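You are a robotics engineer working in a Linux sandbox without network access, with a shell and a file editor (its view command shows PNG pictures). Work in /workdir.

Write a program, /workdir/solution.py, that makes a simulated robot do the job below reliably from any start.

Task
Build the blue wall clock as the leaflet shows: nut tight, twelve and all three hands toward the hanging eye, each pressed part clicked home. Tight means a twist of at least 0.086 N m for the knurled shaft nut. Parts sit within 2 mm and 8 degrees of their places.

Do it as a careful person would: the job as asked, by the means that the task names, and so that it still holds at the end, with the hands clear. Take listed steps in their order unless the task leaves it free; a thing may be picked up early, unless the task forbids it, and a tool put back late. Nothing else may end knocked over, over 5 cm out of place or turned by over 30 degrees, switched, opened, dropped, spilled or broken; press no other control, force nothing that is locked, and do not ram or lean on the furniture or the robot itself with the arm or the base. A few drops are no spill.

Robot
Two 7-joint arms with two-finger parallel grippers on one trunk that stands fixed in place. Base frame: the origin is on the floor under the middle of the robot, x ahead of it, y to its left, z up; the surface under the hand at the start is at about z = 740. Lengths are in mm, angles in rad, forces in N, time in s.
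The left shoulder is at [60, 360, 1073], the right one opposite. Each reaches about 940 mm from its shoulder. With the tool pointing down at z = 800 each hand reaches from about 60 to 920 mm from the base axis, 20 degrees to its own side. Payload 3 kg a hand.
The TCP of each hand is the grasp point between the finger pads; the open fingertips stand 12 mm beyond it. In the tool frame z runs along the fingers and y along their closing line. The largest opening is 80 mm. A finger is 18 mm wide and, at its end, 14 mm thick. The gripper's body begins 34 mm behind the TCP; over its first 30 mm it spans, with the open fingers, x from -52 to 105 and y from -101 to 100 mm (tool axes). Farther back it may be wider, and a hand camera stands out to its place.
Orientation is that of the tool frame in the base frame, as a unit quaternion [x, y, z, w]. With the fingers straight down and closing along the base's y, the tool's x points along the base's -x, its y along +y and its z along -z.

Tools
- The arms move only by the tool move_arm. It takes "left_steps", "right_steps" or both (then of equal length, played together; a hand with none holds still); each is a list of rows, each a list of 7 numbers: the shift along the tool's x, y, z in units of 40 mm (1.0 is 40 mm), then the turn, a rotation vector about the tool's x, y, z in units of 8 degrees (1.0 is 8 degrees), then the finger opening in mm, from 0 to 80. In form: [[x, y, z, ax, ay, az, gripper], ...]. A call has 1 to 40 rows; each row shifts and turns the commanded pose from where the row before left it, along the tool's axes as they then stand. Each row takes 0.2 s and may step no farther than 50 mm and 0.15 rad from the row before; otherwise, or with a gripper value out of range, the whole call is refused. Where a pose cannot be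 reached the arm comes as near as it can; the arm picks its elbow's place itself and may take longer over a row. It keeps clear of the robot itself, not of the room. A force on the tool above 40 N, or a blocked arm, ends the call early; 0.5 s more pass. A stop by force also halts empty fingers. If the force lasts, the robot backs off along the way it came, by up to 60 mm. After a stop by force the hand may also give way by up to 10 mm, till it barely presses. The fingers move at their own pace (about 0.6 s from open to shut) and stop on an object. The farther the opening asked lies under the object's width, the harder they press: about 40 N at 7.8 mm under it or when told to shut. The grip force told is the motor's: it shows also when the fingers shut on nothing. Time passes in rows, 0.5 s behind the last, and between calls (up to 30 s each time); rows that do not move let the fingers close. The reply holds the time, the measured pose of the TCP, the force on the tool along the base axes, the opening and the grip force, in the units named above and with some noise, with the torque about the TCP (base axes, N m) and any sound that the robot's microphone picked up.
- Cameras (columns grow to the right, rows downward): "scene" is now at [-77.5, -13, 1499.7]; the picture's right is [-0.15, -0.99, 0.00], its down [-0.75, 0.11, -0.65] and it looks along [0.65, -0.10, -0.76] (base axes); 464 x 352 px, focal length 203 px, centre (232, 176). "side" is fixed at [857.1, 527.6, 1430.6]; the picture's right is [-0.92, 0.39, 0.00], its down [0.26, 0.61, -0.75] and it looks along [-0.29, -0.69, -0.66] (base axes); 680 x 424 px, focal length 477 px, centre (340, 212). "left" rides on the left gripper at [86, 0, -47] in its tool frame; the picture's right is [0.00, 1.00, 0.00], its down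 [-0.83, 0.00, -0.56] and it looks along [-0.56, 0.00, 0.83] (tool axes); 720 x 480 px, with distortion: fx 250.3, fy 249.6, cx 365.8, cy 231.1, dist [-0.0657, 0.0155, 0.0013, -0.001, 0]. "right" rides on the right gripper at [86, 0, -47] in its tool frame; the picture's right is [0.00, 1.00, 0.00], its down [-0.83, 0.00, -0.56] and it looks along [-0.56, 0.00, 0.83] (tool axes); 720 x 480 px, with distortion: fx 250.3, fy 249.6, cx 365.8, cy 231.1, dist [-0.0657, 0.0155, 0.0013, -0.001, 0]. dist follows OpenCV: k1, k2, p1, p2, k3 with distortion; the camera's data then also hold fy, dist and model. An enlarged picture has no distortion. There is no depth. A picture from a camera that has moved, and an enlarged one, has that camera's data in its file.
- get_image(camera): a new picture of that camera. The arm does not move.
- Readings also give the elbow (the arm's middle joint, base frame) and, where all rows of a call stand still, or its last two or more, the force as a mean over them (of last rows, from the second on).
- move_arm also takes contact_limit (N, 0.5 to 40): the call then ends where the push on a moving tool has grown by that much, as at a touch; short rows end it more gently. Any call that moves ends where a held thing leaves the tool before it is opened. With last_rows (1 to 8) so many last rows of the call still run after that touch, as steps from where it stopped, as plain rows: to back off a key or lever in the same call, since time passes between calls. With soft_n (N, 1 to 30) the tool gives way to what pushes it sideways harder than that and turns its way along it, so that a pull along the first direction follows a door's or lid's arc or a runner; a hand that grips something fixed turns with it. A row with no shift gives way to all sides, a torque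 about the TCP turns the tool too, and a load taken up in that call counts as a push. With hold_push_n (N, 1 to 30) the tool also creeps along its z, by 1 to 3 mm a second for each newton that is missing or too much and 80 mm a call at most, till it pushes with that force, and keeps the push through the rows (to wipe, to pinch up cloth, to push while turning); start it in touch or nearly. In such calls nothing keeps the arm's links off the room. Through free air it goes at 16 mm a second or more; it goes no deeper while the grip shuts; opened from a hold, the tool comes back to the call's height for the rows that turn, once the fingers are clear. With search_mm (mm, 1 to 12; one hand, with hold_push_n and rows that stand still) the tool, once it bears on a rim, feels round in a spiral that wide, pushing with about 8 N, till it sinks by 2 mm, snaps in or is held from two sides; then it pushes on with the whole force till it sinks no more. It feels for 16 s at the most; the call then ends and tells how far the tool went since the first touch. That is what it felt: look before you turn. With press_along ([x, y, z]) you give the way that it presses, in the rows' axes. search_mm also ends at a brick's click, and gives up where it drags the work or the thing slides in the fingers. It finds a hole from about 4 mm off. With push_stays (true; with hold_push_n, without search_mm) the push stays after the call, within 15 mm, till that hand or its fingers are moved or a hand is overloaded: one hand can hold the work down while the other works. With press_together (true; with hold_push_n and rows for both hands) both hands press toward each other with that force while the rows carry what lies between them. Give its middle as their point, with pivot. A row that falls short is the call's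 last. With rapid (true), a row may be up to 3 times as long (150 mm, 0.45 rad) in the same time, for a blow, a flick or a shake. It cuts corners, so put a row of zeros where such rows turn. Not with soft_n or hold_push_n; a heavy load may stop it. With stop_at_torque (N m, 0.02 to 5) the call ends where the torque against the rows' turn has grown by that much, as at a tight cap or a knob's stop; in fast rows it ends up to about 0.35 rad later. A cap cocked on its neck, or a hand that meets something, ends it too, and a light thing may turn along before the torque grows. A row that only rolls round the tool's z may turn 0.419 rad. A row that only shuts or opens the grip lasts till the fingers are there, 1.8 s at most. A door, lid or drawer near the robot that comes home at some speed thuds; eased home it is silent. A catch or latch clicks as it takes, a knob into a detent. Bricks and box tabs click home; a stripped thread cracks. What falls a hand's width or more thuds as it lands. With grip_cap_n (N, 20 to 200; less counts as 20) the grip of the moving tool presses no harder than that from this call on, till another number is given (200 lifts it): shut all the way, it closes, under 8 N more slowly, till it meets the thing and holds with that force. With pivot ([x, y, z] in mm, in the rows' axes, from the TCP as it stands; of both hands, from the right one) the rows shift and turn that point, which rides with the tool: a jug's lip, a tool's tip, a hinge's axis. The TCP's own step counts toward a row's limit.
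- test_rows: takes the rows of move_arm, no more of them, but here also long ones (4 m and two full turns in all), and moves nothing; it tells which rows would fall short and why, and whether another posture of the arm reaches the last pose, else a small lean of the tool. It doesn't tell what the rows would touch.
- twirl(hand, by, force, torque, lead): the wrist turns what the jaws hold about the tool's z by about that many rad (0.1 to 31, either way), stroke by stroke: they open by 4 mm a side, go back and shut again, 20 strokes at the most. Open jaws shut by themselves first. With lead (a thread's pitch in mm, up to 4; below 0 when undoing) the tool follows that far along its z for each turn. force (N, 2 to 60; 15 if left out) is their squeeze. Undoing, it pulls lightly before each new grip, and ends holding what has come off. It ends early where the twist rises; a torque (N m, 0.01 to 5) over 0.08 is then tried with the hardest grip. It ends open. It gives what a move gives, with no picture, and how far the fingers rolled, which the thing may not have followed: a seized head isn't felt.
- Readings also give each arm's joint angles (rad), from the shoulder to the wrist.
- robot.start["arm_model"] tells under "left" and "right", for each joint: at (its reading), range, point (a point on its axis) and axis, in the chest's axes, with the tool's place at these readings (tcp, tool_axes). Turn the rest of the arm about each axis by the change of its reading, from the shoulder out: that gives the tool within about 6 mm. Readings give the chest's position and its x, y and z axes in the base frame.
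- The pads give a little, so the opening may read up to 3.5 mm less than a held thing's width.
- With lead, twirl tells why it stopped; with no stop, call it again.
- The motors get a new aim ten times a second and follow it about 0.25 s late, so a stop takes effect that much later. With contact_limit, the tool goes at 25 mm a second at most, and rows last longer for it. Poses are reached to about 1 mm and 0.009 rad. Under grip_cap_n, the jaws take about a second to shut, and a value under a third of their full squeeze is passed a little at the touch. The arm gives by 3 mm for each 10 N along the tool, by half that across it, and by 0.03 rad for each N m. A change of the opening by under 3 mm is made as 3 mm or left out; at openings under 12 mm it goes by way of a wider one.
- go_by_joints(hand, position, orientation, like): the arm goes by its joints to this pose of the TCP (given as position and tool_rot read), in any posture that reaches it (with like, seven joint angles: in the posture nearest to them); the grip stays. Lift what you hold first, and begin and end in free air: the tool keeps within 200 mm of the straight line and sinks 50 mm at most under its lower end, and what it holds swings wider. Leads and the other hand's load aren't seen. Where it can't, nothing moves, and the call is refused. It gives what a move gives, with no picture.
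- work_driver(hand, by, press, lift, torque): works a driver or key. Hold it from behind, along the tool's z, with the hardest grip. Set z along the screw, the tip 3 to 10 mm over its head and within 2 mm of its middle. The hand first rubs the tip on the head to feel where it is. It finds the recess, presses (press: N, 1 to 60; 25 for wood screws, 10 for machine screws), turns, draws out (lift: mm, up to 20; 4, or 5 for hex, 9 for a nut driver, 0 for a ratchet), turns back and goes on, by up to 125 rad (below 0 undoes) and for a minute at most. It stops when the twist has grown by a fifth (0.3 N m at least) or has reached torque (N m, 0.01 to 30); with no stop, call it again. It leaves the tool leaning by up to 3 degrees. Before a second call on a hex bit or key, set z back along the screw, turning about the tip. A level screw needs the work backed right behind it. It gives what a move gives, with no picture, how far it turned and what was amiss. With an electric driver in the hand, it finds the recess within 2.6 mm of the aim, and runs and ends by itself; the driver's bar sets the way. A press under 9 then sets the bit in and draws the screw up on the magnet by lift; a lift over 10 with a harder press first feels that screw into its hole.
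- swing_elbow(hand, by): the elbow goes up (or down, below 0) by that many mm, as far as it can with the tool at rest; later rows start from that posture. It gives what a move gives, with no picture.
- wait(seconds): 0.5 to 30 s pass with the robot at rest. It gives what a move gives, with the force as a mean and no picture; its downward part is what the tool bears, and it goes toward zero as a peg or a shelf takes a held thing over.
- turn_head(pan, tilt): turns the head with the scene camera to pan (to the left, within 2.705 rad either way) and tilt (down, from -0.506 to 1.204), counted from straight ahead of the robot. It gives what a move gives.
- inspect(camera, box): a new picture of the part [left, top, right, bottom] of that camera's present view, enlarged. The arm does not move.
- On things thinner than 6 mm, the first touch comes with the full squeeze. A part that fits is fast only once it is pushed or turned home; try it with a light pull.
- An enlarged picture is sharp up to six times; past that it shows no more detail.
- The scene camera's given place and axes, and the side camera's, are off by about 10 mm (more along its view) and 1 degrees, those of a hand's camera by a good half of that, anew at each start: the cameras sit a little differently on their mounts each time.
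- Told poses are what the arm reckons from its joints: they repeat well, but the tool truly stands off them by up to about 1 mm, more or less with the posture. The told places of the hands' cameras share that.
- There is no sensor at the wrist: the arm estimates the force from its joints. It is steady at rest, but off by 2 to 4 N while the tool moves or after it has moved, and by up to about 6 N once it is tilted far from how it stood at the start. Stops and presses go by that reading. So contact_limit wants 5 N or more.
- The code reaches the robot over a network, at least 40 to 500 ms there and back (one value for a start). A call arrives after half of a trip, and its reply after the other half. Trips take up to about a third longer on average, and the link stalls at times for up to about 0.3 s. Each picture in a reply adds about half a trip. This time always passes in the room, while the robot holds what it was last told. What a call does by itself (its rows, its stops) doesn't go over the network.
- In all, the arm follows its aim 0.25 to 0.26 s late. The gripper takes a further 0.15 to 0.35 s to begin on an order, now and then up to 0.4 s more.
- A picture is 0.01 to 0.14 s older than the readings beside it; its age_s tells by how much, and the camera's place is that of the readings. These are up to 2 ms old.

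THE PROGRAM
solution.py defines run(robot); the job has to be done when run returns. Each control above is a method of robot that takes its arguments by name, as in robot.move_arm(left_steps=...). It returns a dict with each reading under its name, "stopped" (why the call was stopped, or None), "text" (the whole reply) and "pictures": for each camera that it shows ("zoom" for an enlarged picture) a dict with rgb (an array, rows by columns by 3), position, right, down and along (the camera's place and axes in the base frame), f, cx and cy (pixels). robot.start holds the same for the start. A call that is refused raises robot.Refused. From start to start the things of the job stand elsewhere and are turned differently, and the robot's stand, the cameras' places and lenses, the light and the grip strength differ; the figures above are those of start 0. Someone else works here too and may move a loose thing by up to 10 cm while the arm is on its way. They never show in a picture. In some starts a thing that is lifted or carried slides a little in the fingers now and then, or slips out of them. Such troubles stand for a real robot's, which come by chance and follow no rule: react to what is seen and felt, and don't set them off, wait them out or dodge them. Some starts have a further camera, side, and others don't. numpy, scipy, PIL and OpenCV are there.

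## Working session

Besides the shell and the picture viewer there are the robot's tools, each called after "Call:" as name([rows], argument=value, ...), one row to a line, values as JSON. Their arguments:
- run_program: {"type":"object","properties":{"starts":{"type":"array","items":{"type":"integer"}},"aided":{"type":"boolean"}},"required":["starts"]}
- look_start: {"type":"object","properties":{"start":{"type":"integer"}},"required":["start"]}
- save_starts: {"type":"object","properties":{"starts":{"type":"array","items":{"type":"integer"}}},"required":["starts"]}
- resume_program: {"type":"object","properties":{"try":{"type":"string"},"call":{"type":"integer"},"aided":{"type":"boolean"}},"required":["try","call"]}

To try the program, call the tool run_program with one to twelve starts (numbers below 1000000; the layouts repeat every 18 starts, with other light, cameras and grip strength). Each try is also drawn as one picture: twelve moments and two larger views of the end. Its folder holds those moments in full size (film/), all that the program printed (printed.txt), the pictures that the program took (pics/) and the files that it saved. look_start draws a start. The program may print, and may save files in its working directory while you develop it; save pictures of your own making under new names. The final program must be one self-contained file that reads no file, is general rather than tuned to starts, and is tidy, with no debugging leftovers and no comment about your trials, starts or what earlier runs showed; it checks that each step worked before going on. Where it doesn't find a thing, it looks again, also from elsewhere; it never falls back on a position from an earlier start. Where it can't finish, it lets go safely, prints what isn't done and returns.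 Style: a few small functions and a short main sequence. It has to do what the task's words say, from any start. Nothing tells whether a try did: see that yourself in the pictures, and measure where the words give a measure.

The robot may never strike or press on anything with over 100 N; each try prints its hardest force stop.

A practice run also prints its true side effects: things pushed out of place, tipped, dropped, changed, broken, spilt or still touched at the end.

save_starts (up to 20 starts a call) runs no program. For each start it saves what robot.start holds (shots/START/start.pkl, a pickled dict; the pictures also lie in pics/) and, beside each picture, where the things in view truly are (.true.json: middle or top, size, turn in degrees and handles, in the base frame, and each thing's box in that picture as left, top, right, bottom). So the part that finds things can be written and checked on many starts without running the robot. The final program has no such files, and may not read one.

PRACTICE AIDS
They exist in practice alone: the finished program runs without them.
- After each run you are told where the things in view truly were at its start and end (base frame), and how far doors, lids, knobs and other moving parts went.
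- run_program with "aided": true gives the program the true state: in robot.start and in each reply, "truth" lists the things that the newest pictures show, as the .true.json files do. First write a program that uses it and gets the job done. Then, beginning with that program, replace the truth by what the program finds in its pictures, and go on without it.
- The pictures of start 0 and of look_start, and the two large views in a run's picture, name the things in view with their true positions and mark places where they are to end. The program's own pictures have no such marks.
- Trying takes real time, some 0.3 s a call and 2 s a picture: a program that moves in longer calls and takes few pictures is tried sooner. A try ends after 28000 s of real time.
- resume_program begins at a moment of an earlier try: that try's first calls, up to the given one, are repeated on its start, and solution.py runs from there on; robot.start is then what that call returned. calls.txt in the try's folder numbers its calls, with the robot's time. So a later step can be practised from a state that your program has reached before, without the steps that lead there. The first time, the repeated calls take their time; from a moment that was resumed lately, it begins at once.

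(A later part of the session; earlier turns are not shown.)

```bash
cd /workdir && cat src/c_models.py src/c_parts.py
```

```text
# ---------------------------------------------------------------- the things' shapes

EYE = 85.5


def fingers(opening):
    """The edges of both fingers, in the tool's frame."""
    one = placed(pose(y=opening / 2), np.vstack([
        line((8.95, 9.43, -6), (8.75, 9.5, 9.6), DARK), line((9.2, 14.18, -6), (8.7, 14.3, 9.6), LIGHT, 2),
        line((6.9, 9, 10.83), (5.85, 0.5, 11.38), DARK), line((-8.7, 8.03, -6.37), (9, 8.03, -6.37), DARK, 1.2),
        line((-8.7, 0, -5.86), (-8.7, 8, -6.06), DARK), line((8.3, 23.58, -18), (9.8, 15.18, -6), DARK, 2)]))
    return lambda eye: np.vstack([one, one * [1, -1, 1, -1, 1, -1, 1, 1, 1]])


def block(left, right, front, back, bottom, top, eye, colour, gap):
    """The outline of an upright box: the foot of each side that faces the eye, else its top."""
    corners = [(left, front), (right, front), (right, back), (left, back), (left, front)]
    faces = eye[1] < front, eye[0] > right, eye[1] > back, eye[0] < left
    return np.vstack([line((*a, bottom if seen else top), (*b, bottom if seen else top), colour, gap)
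                      for a, b, seen in zip(corners, corners[1:], faces)])


def behind_wall(edges, eye, radius, top):
    """Leaves out the edges that a round wall hides."""
    share = ((top - edges[:, 2:3]) / (eye[2] - edges[:, 2:3])).clip(0, 1)
    return edges[norm(edges[:, :2] + share * (eye[:2] - edges[:, :2]), axis=1) < radius - 0.5]


def case_outside(eye):
    return np.vstack([circle(67.9, 23, ANY, 30, middle=bearing(eye) + 180, span=200),
                      circle(10.9, 21.5, GOLD, 20, (0, EYE), 90, 240)])


def case_edges(eye):
    ribs = [(-31.6, -28.6, -27, 27), (28.6, 31.6, -27, 27), (-27, 27, -31.6, -28.6), (-27, -9, 28.6, 31.6),
            (9, 27, 28.6, 31.6)]
    inside = np.vstack([mirrored(circle(2.13, 22, DARK, 8, (38.1, 38.15))),
                        *(block(*rib, 5.7, 11.9, eye, LIGHT, 5) for rib in ribs)])
    return np.vstack([case_outside(eye), circle(62.2, 23, DARK, 40), behind_wall(inside, eye, 62.2, 23)])


def movement_edges(eye):
    arm = [(3.98, 0.91), (0.91, 0.91), (0.91, 3.98)]
    plus = [(20.83 + x * c - y * s, -3.81 + x * s + y * c) for c, s in ((1, 0), (0, 1), (-1, 0), (0, -1))
            for x, y in arm]
    return np.vstack([
        outline(plus, 17.5, LIGHT), outline([(-24.48, -4.49), (-18.61, -4.49), (-18.61, -1.69), (-24.48, -1.69)], 17.5, LIGHT, 0.7),
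        line((-7, 16.68, 17.5), (-1, 16.68, 17.5), LIGHT), line((1, 16.68, 17.5), (7, 16.68, 17.5), LIGHT),
        line((-2.46, 20, 17.5), (-2.46, 26, 17.5), LIGHT), line((-4.44, 24, 17.5), (-4.44, 20, 17.5), LIGHT),
        circle(4, 17.5, GOLD, 10, middle=bearing(eye), span=160),
        outline([(-27.8, -10.85), (27.8, -10.85), (27.8, 27.8), (-27.8, 27.8)], 17.5, ANY, 6)])


def battery_edges(eye):
    """Its x axis runs toward the yellow plus end."""
    near = math.atan2(eye[2], eye[1])
    half = math.acos(min(1.0, 7.1 / math.hypot(eye[1], eye[2])))
    side = lambda x, a: (x, 7.1 * math.cos(near + a), 7.1 * math.sin(near + a))
    ring = lambda x, colour, seen=True: placed(pose(x, yaw=90, roll=90), circle(
        6.95, 0, colour, 16, middle=math.degrees(near) + (0 if seen else 180), span=120))
    sleeves = (-24, 8.9, GREEN), (8.9, 23, GOLD)
    flanks = [line(side(b, -half), side(a, -half), colour, 2) for a, b, colour in sleeves]
    flanks += [line(side(a, half), side(b, half), colour, 2) for a, b, colour in sleeves]
    return np.vstack([*flanks, ring(8.9, (0.9, 0.4, -0.1)), ring(-25, ANY, eye[0] > -25), ring(23.8, ANY, eye[0] < 23.8)])


def rubber_edges(eye):
    return np.vstack([disc(10.9, 0, 1.7, eye, RED), circle(4.55, 1.7, tuple(-np.array(RED)), 10, middle=bearing(eye), span=140)])


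def brass_edges(eye):
    return np.vstack([disc(9.85, 0, 1.2, eye, ANY), circle(4.6, 1.2, ANY, 10, middle=bearing(eye), span=140)])


def turned_edges(eye, radii, heights):
    """What shows of a round body that has these radii at these heights."""
    edges = np.vstack([circle(r, z, ANY, round(4 + 4 * r)) for r, z in zip(radii, heights)])
    if norm(eye[:2]) > 0.3 * abs(eye[2]):
        flanks = np.vstack([line((r, 0, low), (r, 0, high))
                            for r, next_r, low, high in zip(radii, radii[1:], heights, heights[1:]) if r == next_r])
        edges = np.vstack([edges, placed(pose(yaw=bearing(eye) + 90), mirrored(flanks))])
    rays = edges[:, None, :3] + np.outer(np.arange(0.5, 12, 0.5), eye / norm(eye))
    hidden = norm(rays[..., :2], axis=-1) < np.interp(rays[..., 2], heights, radii, 0, 0) - 0.05
    return edges[~hidden.any(1)]


def nut_edges(eye):
    if abs(eye[2]) < 0.45 * norm(eye[:2]):
        return turned_edges(eye, (8.6, 8.6), (0, 5.5))
    face = 5.5 * (eye[2] > 0)
    return np.vstack([circle(8.6, face, ANY, 16, middle=bearing(eye) + 180, span=150), circle(4.3, face, ANY, 20)])


def dial_edges(eye):
    """Its origin lies in the face."""
    tick = outline([(-1.08, 49.33), (1.08, 49.33), (1.08, 57.13), (-1.08, 57.13)], 0, LIGHT, 2)
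    ring = np.vstack([circle(5.15, 0, LIGHT, 8, (0, 51.08), -90, 220), circle(1.8, 0, DARK, 6, (0, 51.08))])
    marks = [placed(pose(yaw=30 * hour), tick if hour % 3 else ring) for hour in range(12)]
    for x, y in ((18.7, 32), (-2.8, 37), (-21.5, 32.3), (-15.7, 32.3), (-35, 18.7)):
        marks += [line((x + 0.8, y - 2.5, 0), (x + 0.8, y + 2.5, 0), LIGHT, 1.2),
                  line((x - 0.8, y + 1.5, 0), (x - 0.8, y - 2.5, 0), LIGHT, 1.2)]
    return np.vstack([behind_wall(np.vstack(marks), eye, 63.7, 20.25), circle(62.1, 20.25, DARK, 24),
                      circle(63.7, 20.25, ANY, 12, middle=bearing(eye) + 180, span=160)])


def stud_edges(eye):
    """Its origin lies in the middle of its head."""
    return turned_edges(eye, (0.8, 1.73, 1.73, 5.5, 5.5, 4.3), (-8.05, -7.1, -2.82, -2.8, 1.62, 2.85))


def hand_edges(radius, height, bore, blade, colour):
    """A hand with its origin 1.4 mm over its hub's foot; blade is the right half of its outline.

    Its bore widens toward the foot, and a narrow one is closed at the top.
    """
    def edges(eye):
        above = eye[2] > 0
        inside = np.multiply(colour, 1 if above else -1)
        far, near, face = (-1.4, height - 1.4, -0.6) if above else (height - 1.4, -1.4, -1.4)
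        half = np.vstack([line((*a, face), (*b, face), inside, 3) for a, b in zip(blade, blade[1:])])
        mouth = circle(bore, near, ANY, 12 * (bore > 1)) if above else circle(bore + 0.9, near, ANY, 12)
        return np.vstack([disc(radius, far, near, eye, inside), mouth, mirrored(half)])

    return edges


short_edges = hand_edges(6.05, 2.75, 2.8, [(2.82, 9), (4.08, 25.1), (0, 35.1)], PALE)
long_edges = hand_edges(5.34, 2.8, 1.92, [(2.08, 9), (3.14, 37.5), (0, 52.6)], PALE)
sweep_edges = hand_edges(4.35, 3.5, 0.85, [(0.74, 9), (1.14, 38.2), (0, 56.8)], RED)


def bezel_edges(eye):
    lugs = np.vstack([block(a, b, -3.5, 3.5, 1.5, 13.8, eye, GOLD, 2) for a, b in ((-82.7, -68), (68, 82.7))])
    return np.vstack([circle(67.6, 12.5, GOLD, 48), circle(59.46, 13, tuple(-np.array(GOLD)), 48),
                      lugs[np.abs(lugs[:, 0]) > 69]])


# ---------------------------------------------------------------- the kit

TABLE = 740.0
FACE = 25.7

FLIP = pose(pitch=180)


@dataclasses.dataclass(eq=False)
class Grip:
    pose: np.ndarray        # of the tool, in the part's frame
    opening: float
    width: float
    leans: tuple = (0, 45)  # it serves for a part that leans by so much
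    then: object = None     # the grip with which the other hand takes the part over
    fits: bool = True       # whether the part can be built in with it
    shut: float = 0.0       # the opening asked while it holds


def grips(places, opening, width, **rest):
    """Grips at places (x, y, z, yaw of the tool), each with the hand either way round."""
    return [Grip(tool_down(place[:3], place[3] + turn), opening, width, **rest) for place in places for turn in (0, 180)]


def stud_grips():
    """A fallen stud goes from hand to hand, held by head and pin in turn."""
    by_head = grips([(0, -4.5, 9.15, 90)], 22, 8.9, leans=(0, 12))
    by_pin = [Grip(FLIP @ tool_down((x, 0, 15.8), 0), 14 + bool(x), 1.7, (150, 181), grip)
              for x in (0, -5.5, 5.5) for grip in by_head]
    across = [Grip(pose(pitch=-80) @ tool_down((6.5, 0, 8.5), 180), 20, 8.9, (12, 150), grip) for grip in by_pin[:2]]
    return by_head + by_pin + across


def nut_grips():
    """To turn the nut over, each hand takes half of its height."""
    upper_half = Grip(tool_down((0, 0, 14.9), 0), 24, 16.3)
    return grips([(0, 0, 10, 0)], 28, 16.3) + [Grip(FLIP @ tool_down((0, 0, 9.4), 0), 28, 16.3, (135, 181), upper_half)]


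def hand_grips(hub, blade):
    """A hand that lies on its face is taken over by its blade and laid down the right way up."""
    by_hub = grips([(0, 0, 10.6, 90)], 24, hub)
    by_blade = grips([(0, 22.5, 7.6, 90)], 20, blade, fits=False, shut=max(0.0, blade - 1.1))
    return by_hub + [Grip(FLIP @ first.pose, 24, hub, (135, 181), then) for first, then in zip(by_hub, by_blade)]


def on_wall(radius, z, angles):
    return [(*carry(pose(yaw=angle), (radius, 0, z)), angle + 90) for angle in angles]


@dataclasses.dataclass(eq=False)
class Part:
    name: str
    edges: object
    patches: list
    rest: float             # height of its origin over the table where it lies ready
    top: float              # height of its patches over its origin
    grips: list
    seat: np.ndarray        # its pose in the finished clock's case
    hover: float = 0.0      # so far over its seat it is clear of everything
    rim: float = 0.0        # no higher over its seat it has entered
    push: tuple = ()        # where on it the fingertips press it home, and their opening
    period: int = 360       # turned by so much it is the same; 0 if it is round
    vague: bool = False     # little of it shows how it is turned
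    margin: float = 58.0    # the room that it, or what it lies on, takes on the table
    squeeze: float = 200.0
    soft: float = 0.0       # the fingers may squash it by so much more than usual
    tight: bool = False     # it is felt into its seat and pressed home in the fingers
    clicks: bool = True
    rolls: bool = False
    drags: bool = True      # it can be drawn along under the fingertips
    lies: tuple = tuple(leans(14))  # how else than level it may come to lie
    doubt: float = 0.0      # it may lie so much higher or lower than thought, and then also aslant
    view: View = None       # the picture that it was found in
    pose: np.ndarray = None
    source: np.ndarray = None
    stand: np.ndarray = None
    astray: bool = False    # it has fallen or been moved, and may lie among other things
    inside: bool = False
    home: bool = False      # it has clicked, or been screwed on
    missed: list = dataclasses.field(default_factory=list)  # the tool's poses that failed to take it

    def __post_init__(self):
        self.flips = any(lean_of(lie) > 150 for lie in self.lies)
        self.outline = np.vstack([self.edges(np.array([0.0, -1.0, z])) for z in (300, -300)[:1 + self.flips]])[:, :3]
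        self.size = norm(self.outline[:, :2], axis=1).max()
        self.twins = [pose(yaw=angle) for angle in range(0, 360, self.period or 15)]

    def middle(self, m):
        """Where on the table its middle is at a pose; that of a hand lies on its blade."""
        return carry(m, (0, 20 * self.tight, 0))[:2]

    def distance(self, point):
        """How far beside the part a point lies."""
        hull = cv2.convexHull(carry(self.pose, self.outline)[:, :2].astype(np.float32))
        return -cv2.pointPolygonTest(hull, (float(point[0]), float(point[1])), True)

    def ways_in(self, frame):
        """The poses in which it is right in a clock at this pose."""
        return [frame @ self.seat @ twin for twin in self.twins[:1 if self.seat[:2, 3].any() else None]]

    def grip_at(self, m, grip):
        """The tool's pose for a grip; a small round part is taken from straight above even if it leans."""
        return m @ grip.pose if self.period else upright(m @ grip.pose, m[:3, 3])

    def fit_grips(self):
        """The grips that serve for it as it lies."""
        return [grip for grip in self.grips if grip.leans[0] <= lean_of(self.pose) < grip.leans[1]]

    def failures_at(self, tool):
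        """How often the fingers have failed at about this pose."""
        return sum((norm((tool - m)[:2, 3]) < 6) * (tool[:3, 1] @ m[:3, 1]) ** 8 for m in self.missed)

    def variants(self, m, eye, depth, pitch):
        """How it may lie otherwise than at a pose: higher or lower along a line of sight, or aslant."""
        ray = carry(inv(m), eye) / (eye[2] - m[2, 3])
        lies = [pose()] + [inv(m) @ level(m) @ lie for lie in (pose(), *self.lies) if self.doubt]
        return [pose(*rise * ray) @ lie for rise in around(depth, pitch) if m[2, 3] + rise > TABLE - 5 for lie in lies]

    def patience(self):
        return 3 * len(self.lies) if self.doubt > 10 else 0

    def slack(self, side=2.0):
        """How far a fit may move it: along x, y and z, and about these."""
        spread, tilt = self.doubt / 5, 5 * bool(self.doubt)
        return side + spread, side + spread, 1.5 + spread, tilt, tilt, max(tilt, 2 * bool(self.period))


def kit():
    """The parts in the leaflet's order."""
    ring = dict(rest=19.5, period=0, clicks=False)
    washer = dict(ring, top=1, squeeze=20, lies=leans(18, 36))
    on_edge = [pose(yaw=way, pitch=90) for way in range(0, 180, 20)]
    slants = [end @ pose(pitch=slant) for end in (pose(), pose(-16.1, yaw=180)) for slant in range(-30, 31, 10)]
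    hand = dict(rest=21.2, top=-0.6, rim=2.4, tight=True,
                lies=leans(14) + [pose(roll=-3.5) @ FLIP, pose(pitch=90), pose(pitch=-90)])
    fallen = [pose(yaw=way, pitch=lean) for lean in (49, 90, 135) for way in range(0, 360, 20)] + [FLIP]
    return [
        Part('case', case_edges, [Patch(BROWN, 64)], 0, 14, grips(on_wall(65, 25, (0, -90, 180)), 18, 4.4), np.eye(4),
             margin=90),
        Part('movement', movement_edges,
             [Patch(BLACK, 27), Patch(WHITE, 4, 0, (0, 21), (0, 33)), Patch(WHITE, 3, 0, (21, -4)),
              Patch(WHITE, 2.5, 0, (-21.5, -3))], 0, 17, grips([(0, 0, 30, 0), (0, 0, 30, 90)], 24, 6.7),
             pose(z=4.3), hover=11, rim=3.5, push=((0, 0, 17.5), 13), margin=45, drags=False),
        Part('battery', battery_edges, [Patch(LEAF, 6, 0, (-19, 0), (3, 0)), Patch(BRASS, 6.5, 0, (16.5, 0))], 11, 3,
             grips([(15.5, 0, 9, 0), (-15.5, 0, 9, 0)], 24, 12.9) + grips([(0, 3, 11, 90), (0, -3, 11, 90)], 62, 49),
             pose(0, -18.2, 12.6), hover=20, rim=14.5, push=((0, -2.3, 7), 0), margin=30, rolls=True,
             drags=False, lies=slants, doubt=6, astray=True),
        Part('rubber washer', rubber_edges, [Patch(SCARLET, 10.5, 4.5)], grips=grips([(0, 0, 6.5, 0)], 30, 20.7),
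             seat=pose(z=21.8), hover=22, rim=12.5, soft=3, push=((0, 0, 1.7), 11), **washer),
        Part('dial', dial_edges, [Patch(BLUE, 62)], 14, 8,
             grips(on_wall(62.9, 21.25, [a for a in range(0, 360, 30) if a % 90]), 14, 1.2), pose(z=FACE),
             hover=19, rim=2.5, push=((0, 0, 0), 24), margin=66, clicks=False, drags=False),
        Part('brass washer', brass_edges, [Patch(SHINY, 9.5, 4.5)], grips=grips([(0, 0, 7.1, 0)], 30, 18.6),
             seat=pose(z=FACE + 0.2), hover=18, rim=8.6, push=((0, 0, 1.2), 11), **washer),
        Part('nut', nut_edges, [Patch(WHITE, 8.5, 4.3)], top=5, grips=nut_grips(),
             seat=pose(z=FACE + 0.8), hover=17.5, rim=6.3, lies=leans(18, 36) + on_edge, **ring),
        *(Part(f'stud at {hour}', stud_edges, [Patch(SHINY, 4.5)], 24.15, 2.85, stud_grips(),
               pose(yaw=-30 * hour) @ pose(0, 51.05, FACE + 2.85), hover=8, rim=3.3, push=((0, -4.5, 2.85), 0), period=0,
               lies=fallen)
          for hour in (12, 3, 6, 9)),
        Part('short hand', short_edges, [Patch(WHITE, 3.5, 0, (0, 7), (0, 28)), Patch(WHITE, 6, 2.5)],
             grips=hand_grips(10.4, 6.9), seat=pose(z=FACE + 9.2), hover=11.5, push=((0, 0, 1.1), 7.5), **hand),
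        Part('long hand', long_edges, [Patch(WHITE, 2.6, 0, (0, 7), (0, 46)), Patch(WHITE, 5.3, 2)],
             grips=hand_grips(8.9, 5.1), seat=pose(z=FACE + 12.5), hover=8.5, push=((0, 0, 1.1), 5.5), **hand),
        Part('sweep hand', sweep_edges, [Patch(SCARLET, 1.3, 0, (0, 6), (0, 48)), Patch(SCARLET, 4.3)],
             grips=hand_grips(7.4, 0.6), seat=pose(z=FACE + 16.7), hover=5, push=((0, 0, 1.9), 0), **hand),
        Part('bezel', bezel_edges, [Patch(SHINY, 67, 60)], 0.5, 12, [Grip(tool_down((78.5, 0, 15), 180), 20, 7.4)],
             pose(z=FACE + 9.2), hover=15, rim=5, push=((0, 0, 13), 60), period=180, margin=84,
             vague=True, drags=False, lies=leans(14, 28))]
```

```bash
cd /workdir && cat src/d_arm.py src/z_debug.py
```

```text
# ---------------------------------------------------------------- the arms

CAMERA = pose(86.2, 0, -47.4, pitch=-34.27) @ pose(yaw=90)
REACH = 790.0
CRAMPED = 302.0
HINDERED = 2000
OUT_OF_REACH = 50000
TIP = 12.0
MEETING = 430.0, 0.0, TABLE + 180


class Ear:
    """Counts the clicks that are still owed: a snap pays one, and a catch that pops open owes one more."""

    def __init__(self):
        self.owed, self.snapped = 0, False

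    def hear(self, reply):
        for sound in re.findall('snap|click|pop', ' '.join(re.findall('heard.*', reply['text']))):
            self.owed = self.owed + 1 if sound == 'pop' else max(0, self.owed - 1)
            self.snapped |= sound != 'pop'
        return reply


class Arm:
    """One arm with its hand camera; grasp is the pose of what it holds, in the tool's frame."""

    def __init__(self, robot, side, ear):
        self.robot, self.side, self.ear = robot, side, ear
        self.hand = 1 if side == 'left' else -1
        self.shoulder = np.array([60.0, 360.0 * self.hand])
        self.other = None
        self.lens = robot.start['pictures'][side]
        self.mount = CAMERA
        self.posture = list(robot.start[f'{side}_joint angles'])
        self.aside = tool_down((420, 520 * self.hand, TABLE + 340), 0)
        self.opening = 80.0
        self.grasp, self.hold, self.held_width = None, None, 0.0
        self.read(robot.start)

    def read(self, reply):
        get = lambda name: np.array(reply[f'{self.side}_{name}'], float)
        self.tool = pose(*get('position'))
        self.tool[:3, :3] = Rotation.from_quat(get('tool_rot')).as_matrix()
        self.force, self.width = get('force'), float(get('gripper_width'))
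        return self.ear.hear(reply)

    def play(self, rows, **options):
        """Tells whether the rows ran to their end."""
        rows = [[*map(float, row), self.opening] for row in rows]
        reply = self.read(self.robot.move_arm(**{f'{self.side}_steps': rows}, **options))
        if self.grasp is not None and (not self.holds() or 'left the tool' in reply['text']):
            raise Missing('it has left the fingers')
        return not reply['stopped']

    def move(self, *goals, step=40.0, **options):
        """Moves through the goals in rows of at most a step; tells whether it went all the way."""
        rows = []
        for here, goal in zip((self.tool, *goals), goals):
            shift = goal[:3, 3] - here[:3, 3]
            turn = Rotation.from_matrix(here[:3, :3].T @ goal[:3, :3]).as_rotvec()
            n = max(1, math.ceil(norm(shift) / step), math.ceil(norm(turn) / 0.14))
            for k in range(n):
                axes = here[:3, :3] @ Rotation.from_rotvec(turn * k / n).as_matrix()
                rows.append(np.r_[shift @ axes / n / 40, np.degrees(turn) / n / 8])
        return all(self.play(rows[first:first + 40], **options) for first in range(0, len(rows), 40))

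    def stay(self, seconds, **options):
        self.play(np.zeros((round(seconds / 0.2), 6)), **options)

    def lift(self, height, step=25.0):
        self.move(raised(self.tool, height), step=step)

    def lower(self, depth, step=1.5, limit=6):
        """Goes down till it touches something."""
        return not self.move(raised(self.tool, -depth), step=step, contact_limit=limit)

    def span(self, m):
        return norm(m[:2, 3] - self.shoulder)

    def twist(self, m):
        """The wrist's angle at a pose of the tool; the arms are mirror images."""
        return wrap(self.hand * (yaw_of(m) - bearing(m[:3, 3], self.shoulder)) + 45) - 45

    def pointing_down(self, point, twist):
        return tool_down(point, self.hand * twist + bearing(point, self.shoulder))

    def effort(self, m):
        """How awkward a pose of the tool is; it should not lean to the side where the hand is long."""
        twist, span = self.twist(m), self.span(m)
        strain = 0.02 * span + max(0, span - 740, 3 * (CRAMPED - 15 - span)) + 0.1 * abs(twist) + 150 * (m[2, 0] < -0.1)
        return strain + OUT_OF_REACH * (not (250 < span < REACH and -205 < twist < 115))

    def near(self, m, reach=REACH - 15):
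        """The pose nearest to this one that is well within reach."""
        return pose(*(m[:2, 3] - self.shoulder) * (np.clip(self.span(m), CRAMPED, reach) / self.span(m) - 1)) @ m

    def travel(self, goal, height=TABLE + 100):
        """Goes up, across and down to a goal, turning the wrist the way it has room."""
        height = max(height, min(self.tool[2, 3], goal[2, 3]))
        ends = [np.r_[m[:2, 3], max(height, m[2, 3]), self.twist(m)] for m in (self.tool, goal)]
        way = [self.near(self.pointing_down(p[:3], p[3]), REACH) for p in np.linspace(*ends, 4)]
        if norm(ends[0] - ends[1]) < 60:
            way = [way[0], way[-1]]
        if not self.move(*way[int(self.tool[2, 3] > height - 1):], goal, step=45) or norm((self.tool - goal)[:3, 3]) > 15:
            self.unwind()
            raise Trouble(f'the {self.side} arm did not get through')

    def park(self):
        self.travel(self.aside, TABLE + 220)

    def unwind(self):
        """Goes aside by the joints, back into the posture that the arm began in."""
        self.lift(max(0.0, MEETING[2] - self.tool[2, 3]))
        with contextlib.suppress(self.robot.Refused):
            self.read(self.robot.go_by_joints(hand=self.side, position=self.aside[:3, 3].tolist(),
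                                              orientation=[0, 1, 0, 0], like=self.posture))

    def stand_by(self):
        """The pose from which the hand meets the other."""
        return tool_down(np.add(MEETING, (0, 170 * self.hand, 0)), -90 * self.hand)

    def settle(self, goal, point=(0, 0, 0)):
        """Corrects till a point of the tool is where it would be at the goal."""
        for _ in range(3):
            miss = carry(goal, point) - carry(self.tool, point)
            if np.abs(miss).max() < 0.6:
                break
            self.move(pose(*0.8 * miss * (np.abs(miss) > 0.5)) @ self.tool)

    def grip(self, opening, **options):
        self.opening = min(80.0, float(opening))
        self.stay(0.6 if opening else 1.0, **options)

    def take(self, part, grip):
        """Shuts the fingers on a part."""
        self.grip(grip.shut, grip_cap_n=part.squeeze)
        self.stay(0.6)
        tolerance = 0.8 + 0.07 * grip.width
        if not -tolerance - part.soft < self.width - grip.width < tolerance:
            raise Trouble('the fingers did not close on it')
        self.grasp, self.hold, self.held_width = inv(self.tool) @ part.pose, grip, self.width

    def holds(self):
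        return self.grasp is not None and -max(0.6, 0.6 * self.held_width) < self.width - self.held_width < 2.5

    def press(self):
        """Presses down ever harder, giving way sideways, till a snap has been heard or the arm stops."""
        inward = (self.shoulder - self.tool[:2, 3]) / self.span(self.tool)
        for _ in range(15):
            depth = 2.3 if self.force[2] < 31 else 7.0
            give = 0.15 * self.force[:2] + 0.12 * depth * inward
            if self.ear.snapped or not self.move(pose(*give, -depth) @ self.tool, step=2.5):
                break

    def ease(self):
        """Takes the load off the tool."""
        self.stay(0.2)
        for _ in range(3):
            if self.force[2] > 4:
                self.move(pose(*0.15 * self.force[:2], 0.3 * self.force[2]) @ self.tool, step=4)

    def release(self, gap=6.0):
        self.grasp = None
        self.ease()
        self.grip(self.width + gap)
        self.lift(35)

    def look(self, points, margin):
        """An enlarged picture of some points and so many mm around them."""
        q = carry(inv(self.tool @ self.mount), points)
        slopes = q[:, :2] / q[:, 2:].clip(20)
        k1, k2 = self.lens['dist'][:2]
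        r2 = (slopes ** 2).sum(1, keepdims=True).clip(0, 3)
        uv = self.lens['f'] * slopes * (1 + k1 * r2 + k2 * r2 ** 2) + [self.lens['cx'], self.lens['cy']]
        low, high = uv.min(0).clip(0, [720, 480]), uv.max(0).clip(0, [720, 480])
        half = (high - low) / 2 + margin * self.lens['f'] / q[:, 2].clip(20).mean()
        half = np.array([1.5, 1.0]) * np.clip(max(half / [1.5, 1.0]), 30, 240)
        centre = ((low + high) / 2).clip(half, [720, 480] - half)
        return self.picture(np.r_[centre - half, centre + half])

    def picture(self, box=(0, 0, 720, 480)):
        zoom = self.ear.hear(self.robot.inspect(camera=self.side, box=[round(v) for v in box]))['pictures']['zoom']
        axes = Rotation.from_matrix(np.c_[zoom['right'], zoom['down'], zoom['along']]).as_matrix()
        self.tool = self.tool.copy()
        self.tool[:3, :3] = axes @ CAMERA[:3, :3].T
        return zoom

    def view(self, picture):
        return View(picture, self.tool, self.mount, self.width)

    def calibrate(self):
        """Finds the camera's true place on the hand from pictures of the fingers."""
        sights = []
        for opening in (16, 50, 80):
            self.grip(opening)
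            self.stay(0.2)
            picture = self.picture([250 - opening, 250 - opening / 8, 470 + opening, 420 + opening * 0.7])
            sights.append((View(picture, np.eye(4), CAMERA), fingers(self.width)))
        rough, _ = locate(sights[1:2], np.eye(4), (14, 14, 18), (3, 3, 3, 0.5, 0.5, 0.5), step=2)
        found, agree = fit(sights, rough, (3, 3, 3, 1, 1, 1), 1.5)
        self.mount = inv(found) @ CAMERA
        return agree > 0.6


# ---- development only
import pickle, time, traceback, sys
_LOG = open('log.txt', 'w'); _N = [0]; _SEEN = []
def say(*a):
    print(*[np.round(x, 2) if isinstance(x, (np.ndarray, float)) else x for x in a], file=_LOG, flush=True)
_print = print
def print(*a, **k):
    _print(*a, **k)
    if 'file' not in k: say('!!', *a)
import warnings; warnings.filterwarnings('ignore', 'Gimbal')
def ps(m):
    r = Rotation.from_matrix(m[:3, :3]).as_euler('ZYX', degrees=True)
    if abs(r[2]) > 90: r = Rotation.from_matrix((m @ pose(pitch=180))[:3, :3]).as_euler('ZYX', degrees=True)
    return '[%.2f %.2f %.2f | %.1f %.1f %.1f]' % (*m[:3, 3], *r)
class Spy:
    def __init__(self, robot): self._r = robot; self.start = robot.start; self.Refused = robot.Refused; self.truth = {}
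    def __getattr__(self, name):
        def call(**kw):
            rep = getattr(self._r, name)(**kw); _N[0] += 1; self.last = rep; self.kw = kw
            if name == 'inspect':
                self.zoom = _N[0]
                h = re.findall('heard.*', rep['text'])
                if h: say('  inspect', h)
            return rep
        return call
_read = Arm.read
def _r(self, reply):
    _read(self, reply)
    if reply is not self.robot.start:
        extra = [l for l in reply['text'].split('\n') if l and not re.match(r'(time|left_|right_|chest|head |left joints|right joints|truth|stops so far)', l)]
        opts = ' '.join(f'{k[:7]}={v}' for k, v in self.robot.kw.items() if not k.endswith('steps'))
        say(f"  #{_N[0]} t{reply['time']:.1f} {self.side[0]}", ps(self.tool), 'w%.1f/%.0f' % (self.width, self.opening), 'g%.0f' % reply[self.side + '_gripper_force'], 'F', *self.force.round(1), 'Mz', reply[self.side + '_moment'][2], 'Q' + ','.join('%.1f' % q for q in reply[self.side + '_joint angles']), opts, '|', ' | '.join(extra)[:300])
    return reply
Arm.read = _r
_vinit = View.__init__
def _vi(self, picture, tool, mount, opening=None):
    _vinit(self, picture, tool, mount, opening); self.meta = dict(call=_N[0], tool=tool.copy(), mount=mount, opening=opening, f=picture['f'], cx=picture['cx'], cy=picture['cy']); _LAST[0] = self
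_LAST = [None]
View.__init__ = _vi
def _note(kind, name, view, m, agree, **kw):
    _SEEN.append(dict(view.meta, kind=kind, name=name, m=m, agree=agree, **kw)); pickle.dump(_SEEN, open('seen.pkl', 'wb'))
_see = see
def see(arm, part, guess, within, *a, **k):
    t0 = time.time(); m, agree, sight = _see(arm, part, guess, within, *a, **k)
    who = sys._getframe(1).f_code.co_name
    if who == 'spot': who = sys._getframe(2).f_code.co_name
    say(f'see#{_N[0]} {who} {part.name}', ps(m), 'q%.2f' % agree, 'moved', ps(inv(guess) @ m), '%.1fs' % (time.time() - t0))
    _note(who, part.name, sight[0], m, agree, guess=guess); return m, agree, sight
_sih = see_in_hand
def see_in_hand(arm, part):
    g0 = arm.grasp; _sih(arm, part); v = _LAST[0]
    q = fit([(v, part.edges)], arm.grasp, (.01,) * 3 + (0,) * 3, .1)[1]
    say(f'hand#{_N[0]} {part.name}', ps(pose(pitch=180) @ arm.grasp), 'q%.2f' % q, 'was', ps(pose(pitch=180) @ g0), 'free', fit([(v, part.edges)], arm.grasp, (3, 3, 3, 0, 0, 0), 1)[0][:3, 3]); _note('hand', part.name, v, arm.grasp, q, guess=g0)
_lp = likely_poses
def likely_poses(view, part, centre, radius):
    out = _lp(view, part, centre, radius); _note('wide', part.name, view, np.eye(4), 0, centre=centre, radius=radius)
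    say(f'likely#{_N[0]} {part.name} r{radius}', [(round(float(s), 2), int(m[0, 3]), int(m[1, 3])) for s, m in sorted(out, key=lambda p: -p[0])[:6]]); return out
_cal = Arm.calibrate
def _c(self):
    ok = _cal(self); say('cal', self.side, ok, ps(inv(CAMERA) @ self.mount)); return ok
Arm.calibrate = _c
_B = [None]
def _state(bench):
    return dict(call=_N[0], arm=bench.arm.side, built=[p.name for p in bench.built], parts={p.name: (p.pose, p.source, p.home, p.inside, p.doubt, p.stand, bench.ear.owed, p.astray) for p in bench.parts},
                arms={a.side: dict(mount=a.mount, opening=a.opening, lens={k: v for k, v in a.lens.items() if k != 'rgb'}, grasp=a.grasp, held_width=a.held_width, hold=a.hold and a.hold.__dict__ | dict(then=None)) for a in bench.arms})
_STATES = {}
def _wrap(name):
    f = globals()[name]
    def g(bench, *a, **k):
        _B[0] = bench; tag = f"{name} {getattr(a[0], 'name', '')}"
        say(f'==== #{_N[0]}', tag, 'clock', ps(bench.case.pose))
        _STATES[_N[0], tag] = _state(bench); pickle.dump(_STATES, open('states.pkl', 'wb'))
        out = f(bench, *a, **k)
        if name == 'recover' and 'truth' in bench.arm.robot.last: say('   truth', [(t['name'], t['centre'], t['yaw'], t['tilt']) for t in bench.arm.robot.last['truth'] if t['name'].split()[-1] == a[0].name.split()[0 if 'stud' in a[0].name else -1] or a[0].name in t['name']])
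        if name == 'fasten': say('   owed', a[0].name, bench.ear.owed)
        if name == 'height_in_seat': say('   check z %.2f' % out)
        if name == 'grab': say('   grabbed', ps(a[0].pose), 'cost %.0f' % a[1].cost, a[1].arm.side)
        return out
    globals()[name] = g
for _n in 'build_in grab draw_nearer insert push screw_down fasten height_in_seat recover hand_over draw_out'.split(): _wrap(_n)
def _off(name):
    f = getattr(Arm, name)
    def g(self, *a, **k):
        out = f(self, *a, **k); b = _B[0]
        if b and len(b.built) < 15 and (name != 'stay' or 'search_mm' in k):
            p = b.parts[len(b.built)]
            if self.grasp is not None:
                d = inv(b.seat(p)) @ self.tool @ self.grasp
                if norm(d[:3, 3]) < 40: say(f'   off after {name}', ps(d))
            elif name != 'settle':
                d = inv(b.seat(p)) @ self.tool @ pose(z=TIP)
                if norm(d[:3, 3]) < 40: say(f'   tips after {name}', ps(d))
        return out
    setattr(Arm, name, g)
for _n in 'settle lower stay press'.split(): _off(_n)
def restore(robot, run_dir, call):
    S = [s for (c, tag), s in pickle.load(open(f'/workdir/runs/{run_dir}/states.pkl', 'rb')).items() if c == call][0]
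    _N[0] = call; rep = robot.wait(seconds=.5)
    robot.start = dict(rep, pictures={k: a['lens'] for k, a in S['arms'].items()})
    bench = Bench(robot)
    for a in bench.arms:
        a.__dict__.update(S['arms'][a.side])
        if a.side == S['arm']: bench.arm = a
    for p in bench.parts: p.pose, p.source, p.home, p.inside, p.doubt, p.stand, bench.ear.owed, p.astray = S['parts'][p.name]
    for p in bench.parts: p.view = View(dict(rgb=np.zeros((9, 9, 3)), f=1, cx=1, cy=1), np.eye(4), np.eye(4))
    bench.built = [p for p in bench.parts if p.name in S['built']]; _B[0] = bench
    return bench
_run = run
def run(robot):
    try: main(Spy(robot))
    except BaseException: say(traceback.format_exc()); raise
main = _run
```

```bash
cd /workdir && cat src/e_bench.py
```

```text
# ---------------------------------------------------------------- looking

SURE = 0.45
SURVEY = 'case', 'dial', 'battery', 'rubber', 'brass', 'nut', 'movement', 'long', 'sweep', 'short', 'stud', 'bezel'
SIDESTEPS = (0, 0), (-130, 0), (0, 220), (0, -220), (100, 0)
LOOKOUTS = (560, 40), (520, -220), (600, 300)


def see(arm, part, guess, within, turn=5.0, variants=(pose(),), depth=0.0, side=2.0):
    """Looks for a part so many mm and degrees around a guess: its pose, how sure that is, and the sight."""
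    sight = arm.view(arm.look(carry(guess, part.outline), within + 5)), part.edges
    step = 2.0 if part.size > 25 and within > 4 else 1.0
    yaws = around(min(turn, part.period / 2), math.degrees(2 * step / part.size))
    turns = [variant @ pose(yaw=yaw) for variant in variants for yaw in yaws]
    m, agree = locate([sight], guess, (within, within, depth), part.slack(side), turns, step, part.patience())
    return unrolled(m) if part.rolls else m, agree, sight


def spot(arm, part, guess, within, turn=5.0):
    """Looks for a loose part, whose height may be in doubt."""
    eye = (arm.tool @ arm.mount)[:3, 3]
    pitch = min(12, (eye[2] - guess[2, 3]) * (2.0 if part.size > 25 else 1.0) / part.size)
    m, agree, sight = see(arm, part, guess, within, turn, part.variants(guess, eye, part.doubt, pitch))
    if part.vague:
        m, agree = locate([sight], m, (0, 0, 0), part.slack(), [pose(yaw=yaw) for yaw in around(part.period / 2, 1.5)])
    return m, agree, sight


def see_in_hand(arm, part):
    """Finds anew how a part lies in the fingers, in which it may have turned, slid or swung."""
    view = View(arm.look(carry(arm.tool @ arm.grasp, part.outline), 8), np.eye(4), arm.mount, arm.width)
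    small = part.size < 20
    slack = 0.1 if small else 1.5, 2, 1.5, part.size / 25, part.size / 25, 2 if part.period else 0
    grasp, agree = fit([(view, part.edges)], arm.grasp, slack, 1.5)
    if part.tight:
        turned = [fit([(view, part.edges)], arm.grasp @ pose(yaw=turn), slack, 1.5) for turn in around(12, 4)]
        grasp, agree = max((grasp, agree), *turned, key=lambda pair: pair[1] - angle_between(pair[0], grasp) / 150)
    if agree < SURE + 0.2:
        hinge = pose(*arm.grasp[:3, 3] * small)
        swings = [inv(arm.grasp) @ hinge @ pose(pitch=swing, roll=sag) @ inv(hinge) @ arm.grasp
                  for swing in around(15, 3 if part.size < 60 else 1.5) for sag in around(3 * (part.size > 60), 1.5)]
        start, within = (arm.grasp, (0, 1, 5)) if small else (pose(z=5) @ arm.grasp, (4, 1, 10))
        slid, better = locate([(view, part.edges)], start, within, slack, swings)
        if better > max(SURE, agree) + 0.15:
            grasp, agree = slid, better
    if agree > SURE - 0.1:
        arm.grasp = grasp


def overlook(arm, part, m, yaw):
    """Brings the camera over a part at a pose, the tool at this yaw."""
    points = carry(m, part.outline)
    centre = (points.min(0) + points.max(0)) / 2
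    radius = norm(points - centre, axis=1).max()
    height = max(centre[2] + 55 + 0.75 * radius, TABLE + 70)
    arm.travel(arm.near(tool_down((*centre[:2], height), yaw) @ pose(x=0.3 * radius - 62)))


def reconcile(part, sights, poses):
    """The pose that fits two sights best, each of which has given a pose of its own."""
    point = meet([view.eye for view, _ in sights], [m[:3, 3] for m in poses])
    starts = [poses[1]] + [pose(*point - m[:3, 3]) @ m for m in poses]
    found = [fit(sights, start, part.slack(), 1) for start in starts]
    if part.doubt:
        lies = part.variants(starts[1], sights[0][0].eye, 0, 1)
        found.append(locate(sights, starts[1], (1, 1, 2), part.slack(), lies, patience=part.patience()))
    return max(found, key=lambda pair: pair[1])[0]


def sight_up(arm, part, guess, tool):
    """Finds a part exactly, looking from above and then from just over a pose of the tool."""
    straight = lambda m: m if lean_of(m) > 6 else level(m)
    overlook(arm, part, guess, yaw_of(tool))
    first, agree, above = spot(arm, part, guess, 8)
    if agree > SURE:
        turn = wrap(yaw_of(first) - yaw_of(guess)) * bool(part.period)
        near = pose(*first[:3, 3], np.clip(turn, -25, 25)) @ pose(*-guess[:3, 3]) @ tool
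        arm.travel(raised(near, 24 + part.doubt / 4), arm.tool[2, 3])
        second, agree, beside = see(arm, part, first, 1, 0, part.variants(first, above[0].eye, 3 + part.doubt / 3, 1.5))
        if agree > SURE - 0.15:
            m = reconcile(part, [above, beside], [first, second])
            return straight(unrolled(m) if part.rolls else m)
    raise Missing('it is not where it was')


def seek(arm, part, near, free=lambda m: True):
    """Looks for a part from one lookout after another, first near a point; free tells where it can be."""
    best, strictness = (0, None, None), 0.2 * bool(part.patience())
    possible = lambda m: free(m) and min(arm.span(m), arm.other.span(m)) < REACH + 0.7 * part.size
    nearness = lambda m, point, scale: 1 / (1 + (norm(m[:3, 3] - point) / scale) ** 2)
    for lookout in (*near[:2] + SIDESTEPS, *LOOKOUTS):
        centre = np.r_[lookout, near[2]]
        arm.travel(arm.near(tool_down((*centre[:2], TABLE + 270), 0) @ pose(pitch=15), 640))
        for radius in (130, 330):
            view = arm.view(arm.look([centre], radius))
            found = [(score * (nearness(m, centre, 400) + 2 * nearness(m, near, 20)), m)
                     for score, m in likely_poses(view, part, centre, radius) if possible(m)]
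            for _, guess in sorted(found, key=lambda pair: -pair[0])[:4]:
                m, agree, _ = spot(arm, part, guess, 14 if part.size > 60 else 6, 12 if part.vague or part.patches[1:] else 180)
                if agree > best[0] and possible(m):
                    best = agree, m, view
                if best[0] > SURE + 0.15 + max(0, strictness):
                    part.view = best[2]
                    return best[1]
                strictness -= 0.02
    if best[0] < SURE:
        raise Stuck(f'the {part.name} is not to be seen')
    part.view = best[2]
    return best[1]


def in_the_way(tool, obstacles, width, opening):
    """How many of the obstacles the fingers meet that come down at a pose and close to a width."""
    x, y, z = carry(inv(tool), obstacles).T
    outer = opening / 2 + 16 + (-6 - z).clip(0) * 0.8
    return ((abs(x) < 10.5) & (abs(y) >= width / 2) & (abs(y) < outer) & (z < TIP - 1.5)).sum()


def screened(part, tool, obstacles):
    """Whether something stands between a small part and the camera of a hand that is just over it."""
    x, y, z = ((obstacles - part.pose[:3, 3]) @ tool[:3, :3]).T
    return part.size < 60 and ((abs(y) < 6) & (x > 2) & (-z > 0.8 * x)).any()


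def examine(arm, part, obstacles):
    """Looks at a fallen part from its side, which tells which way up it lies."""
    sides = [tool_down((*part.pose[:2, 3], TABLE + 42), yaw_of(part.pose) + turn) @ pose(x=30) for turn in range(0, 360, 45)]
    cost = lambda m: arm.effort(m) + HINDERED * screened(part, m, obstacles) + 200 * abs(m[:3, 0] @ part.pose[:3, 1])
    for tool in sorted(sides, key=cost)[:3]:
        with contextlib.suppress(Missing):
            if cost(tool) < OUT_OF_REACH and part.doubt:
                part.pose, part.doubt = sight_up(arm, part, part.pose, tool), 0


def clutter(part, tool, grip):
    """How mottled the picture is where the fingers come down and close."""
    ways = np.outer((-1, 1), np.arange(grip.width / 2 + 3, grip.opening / 2 + 16, 2)).flat
    points = carry(tool, list(itertools.product(around(10, 2), ways, [grip.pose[2, 3]])))
    logs = np.log(part.view.sample(part.view.pixels(points)[None])[0] + 6)
    return (logs - 0.7 * logs[:, 1:2]).std(0).sum()


# ---------------------------------------------------------------- the bench

SHIFTS = sorted(itertools.product(range(-120, 31, 10), range(-120, 121, 10)), key=norm)

# An arm takes a part, which lies at first, with a grip; the placer's tool ends at last.
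Plan = collections.namedtuple('Plan', 'cost arm grip first placer last', defaults=(None, None))


def cost_of(plan):
    return plan.cost


def best_plan(takings, part, frame):
    """The easiest way to take a part to its seat in a clock at this pose."""
    def onward(plan):
        placer, grip = plan.arm, plan.grip
        while grip.then:
            placer, grip = placer.other, grip.then
        ends = [m @ grip.pose for m in part.ways_in(frame)] if grip.fits else [placer.stand_by()]
        last = min(ends, key=placer.effort)
        return plan._replace(cost=plan.cost + placer.effort(last), placer=placer, last=last)

    return min(map(onward, takings), key=cost_of)


class Bench:
    """The arms, the parts, and the clock as far as it is built."""

    def __init__(self, robot):
        self.ear = Ear()
        self.arms = [Arm(robot, 'left', self.ear), Arm(robot, 'right', self.ear)]
        self.arms[1].other, self.arms[0].other = self.arms
        self.parts = kit()
        self.case, self.movement, _, _, self.dial, _, self.nut, *_, self.bezel = self.parts
        self.case.inside = True
        self.built = [self.case]
        self.above = None       # the working arm's last sight of the clock from above

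    def use(self, arm):
        """One arm works at a time; the other waits aside."""
        if arm is not self.arm:
            self.arm.park()
            self.above = None
        self.arm = arm
        return arm

    def loose(self):
        return [part for part in self.parts if not part.inside]

    def others(self, part):
        for other in self.built[1:]:
            other.pose = self.seat(other)
        return [other for other in self.parts if other is not part]

    def mark(self):
        """The part that the clock is found by."""
        return self.dial if self.dial.inside else self.movement if self.movement.home else self.case

    def seat(self, part):
        return self.case.pose @ part.seat

    def survey(self):
        for arm in self.arms[::-1]:
            if not any(arm.calibrate() for _ in range(3)):
                raise Stuck(f'the {arm.side} camera does not show its fingers')
        self.arms[1].park()
        near, known = (620, 60), []
        for part in sorted(self.parts, key=lambda part: SURVEY.index(part.name.split()[0])):
            free = lambda m: all(other.distance(m[:2, 3]) > 6 for other in known)
            part.pose = part.source = seek(self.arm, part, np.r_[near, TABLE + part.rest], free)
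            part.stand = pose(*part.pose[:2, 3], TABLE + 19, yaw_of(part.pose)) if part.rest > 12 else None
            near = part.pose[:2, 3]
            known.append(part)

    def find_again(self, part):
        """Seeks a part that has been moved or has fallen, be it into the clock."""
        part.doubt, part.astray, self.arm.opening = 22, True, 80.0
        if part.size < 60 and self.case.distance(part.pose[:2, 3]) < 30:
            self.find_clock(-yaw_of(self.case.pose))
        alike = [other for other in self.others(part) if max(part.size, other.size) < 60 and other is not self.movement
                 and (not other.inside or other.edges is part.edges or other.tight)]
        taken = [carry(self.case.pose, (0, EYE, 0))[:2], *(other.middle(other.pose) for other in alike)]
        if part.size < 20:
            taken += list(carry(self.bezel.pose, self.bezel.outline)[:, :2])
        part.pose = seek(self.arm, part, np.r_[part.pose[:2, 3], TABLE + 20],
                         lambda m: norm(taken - part.middle(m), axis=1).min() > 6)
        if part.flips:
            examine(self.arm, part, self.obstacles(part))

    def see_clock(self, within, turn=5.0, turned=0.0, earlier=None):
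        """Finds the clock anew from where the camera is, with the help of an earlier sight; returns its own."""
        mark = self.mark()
        m, agree, sight = see(self.arm, mark, self.seat(mark) @ pose(yaw=turned), within, turn)
        if agree > SURE - 0.1:
            self.case.pose = (fit([earlier, sight], m, mark.slack(), 1)[0] if earlier else m) @ inv(mark.seat)
            return sight

    def find_clock(self, yaw):
        """Looks down on the clock, the tool at this yaw to it, and seeks it if it has been moved."""
        mark = self.mark()
        for _ in range(3):
            overlook(self.arm, mark, self.seat(mark), yaw_of(self.case.pose) + yaw)
            self.above = self.see_clock(8)
            if self.above:
                return
            self.case.pose = seek(self.arm, mark, self.seat(mark)[:3, 3]) @ inv(mark.seat)
        raise Stuck('the clock is not to be seen')

    def obstacles(self, part):
        """Points on the other parts, on the posts that parts stand on, and on the boards around a part astray."""
        things = [(other.pose, other.outline) for other in self.others(part)]
        things += [(other.stand, circle(6, 0, n=8, at=(0, y))) for other in self.parts if other.stand is not None
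                   for y in {0, 0.7 * other.size * other.tight}]
        if part is not self.movement:
            things.append((self.movement.pose, line((0, 0, 17), (0, 0, 38))))
        if part.size < 60:
            things += [(self.case.pose, circle(62.1, FACE + 20 if self.dial.inside else 23, n=130)),
                       (self.case.pose, circle(67.9, 23, n=130))]
        if part.astray:
            wood = wood_near(part.view, part.pose[:3, 3], TABLE + 9)
            things.append((pose(), wood[norm(wood[:, :2] - self.case.pose[:2, 3], axis=1) > 80]))
        return np.vstack([carry(m, points[:, :3]) for m, points in things])

    def takings(self, part):
        """For each arm and grip, the easiest way to take a part."""
        obstacles = self.obstacles(part)

        def taking(arm, grip, first):
            tool = part.grip_at(first, grip)
            faults = min(1, in_the_way(tool, obstacles, grip.width, grip.opening)) + part.failures_at(tool) / 2
            cost = arm.effort(tool) + grip.opening + 8 * (arm is not self.arm) + 20 * slant_of(first @ grip.pose)
            if part.astray:
                skew = abs(tool[:3, 1] @ first[:3, 2])
                faults += sum(map(int, (screened(part, tool, obstacles), skew > 0.3, slant_of(tool) > 15)))
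                cost += 250 * clutter(part, tool, grip) + 200 * skew
            return Plan(cost + HINDERED * faults, arm, grip, first)

        return [min((taking(arm, grip, part.pose @ twin) for twin in part.twins), key=cost_of)
                for arm, grip in itertools.product(self.arms, part.fit_grips())]

    def hemmed_in(self, part):
        return all(plan.cost > HINDERED for plan in self.takings(part))

    def has_room(self, part, m):
        """Whether a part could lie at a pose, clear of the clock, the loose parts, and the boards and stands."""
        points = carry(m, part.outline)[:, :2]
        things = [(other.pose, other.margin) for other in [self.case, *self.loose()] if other is not part]
        things += [(other.stand, other.margin) for other in self.parts if other.stand is not None]
        return all(norm(points - at[:2, 3], axis=1).min() > margin + 8 for at, margin in things)

    def free_place(self, part):
        """Where the hand in the fingers can be laid down: on the mat, near where the movement or the bezel lay."""
        for shift, near in itertools.product(SHIFTS, (self.movement, self.bezel)):
            places = [pose(*near.source[:2, 3] + shift, TABLE + 1.4, yaw) @ pose(y=-20) for yaw in range(0, 360, 45)]
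            for m in sorted(places, key=lambda m: self.arm.effort(m @ inv(self.arm.grasp))):
                if self.has_room(part, m) and self.arm.effort(m @ inv(self.arm.grasp)) < OUT_OF_REACH:
                    return m
        raise Stuck(f'there is no room to lay the {part.name} down')
```

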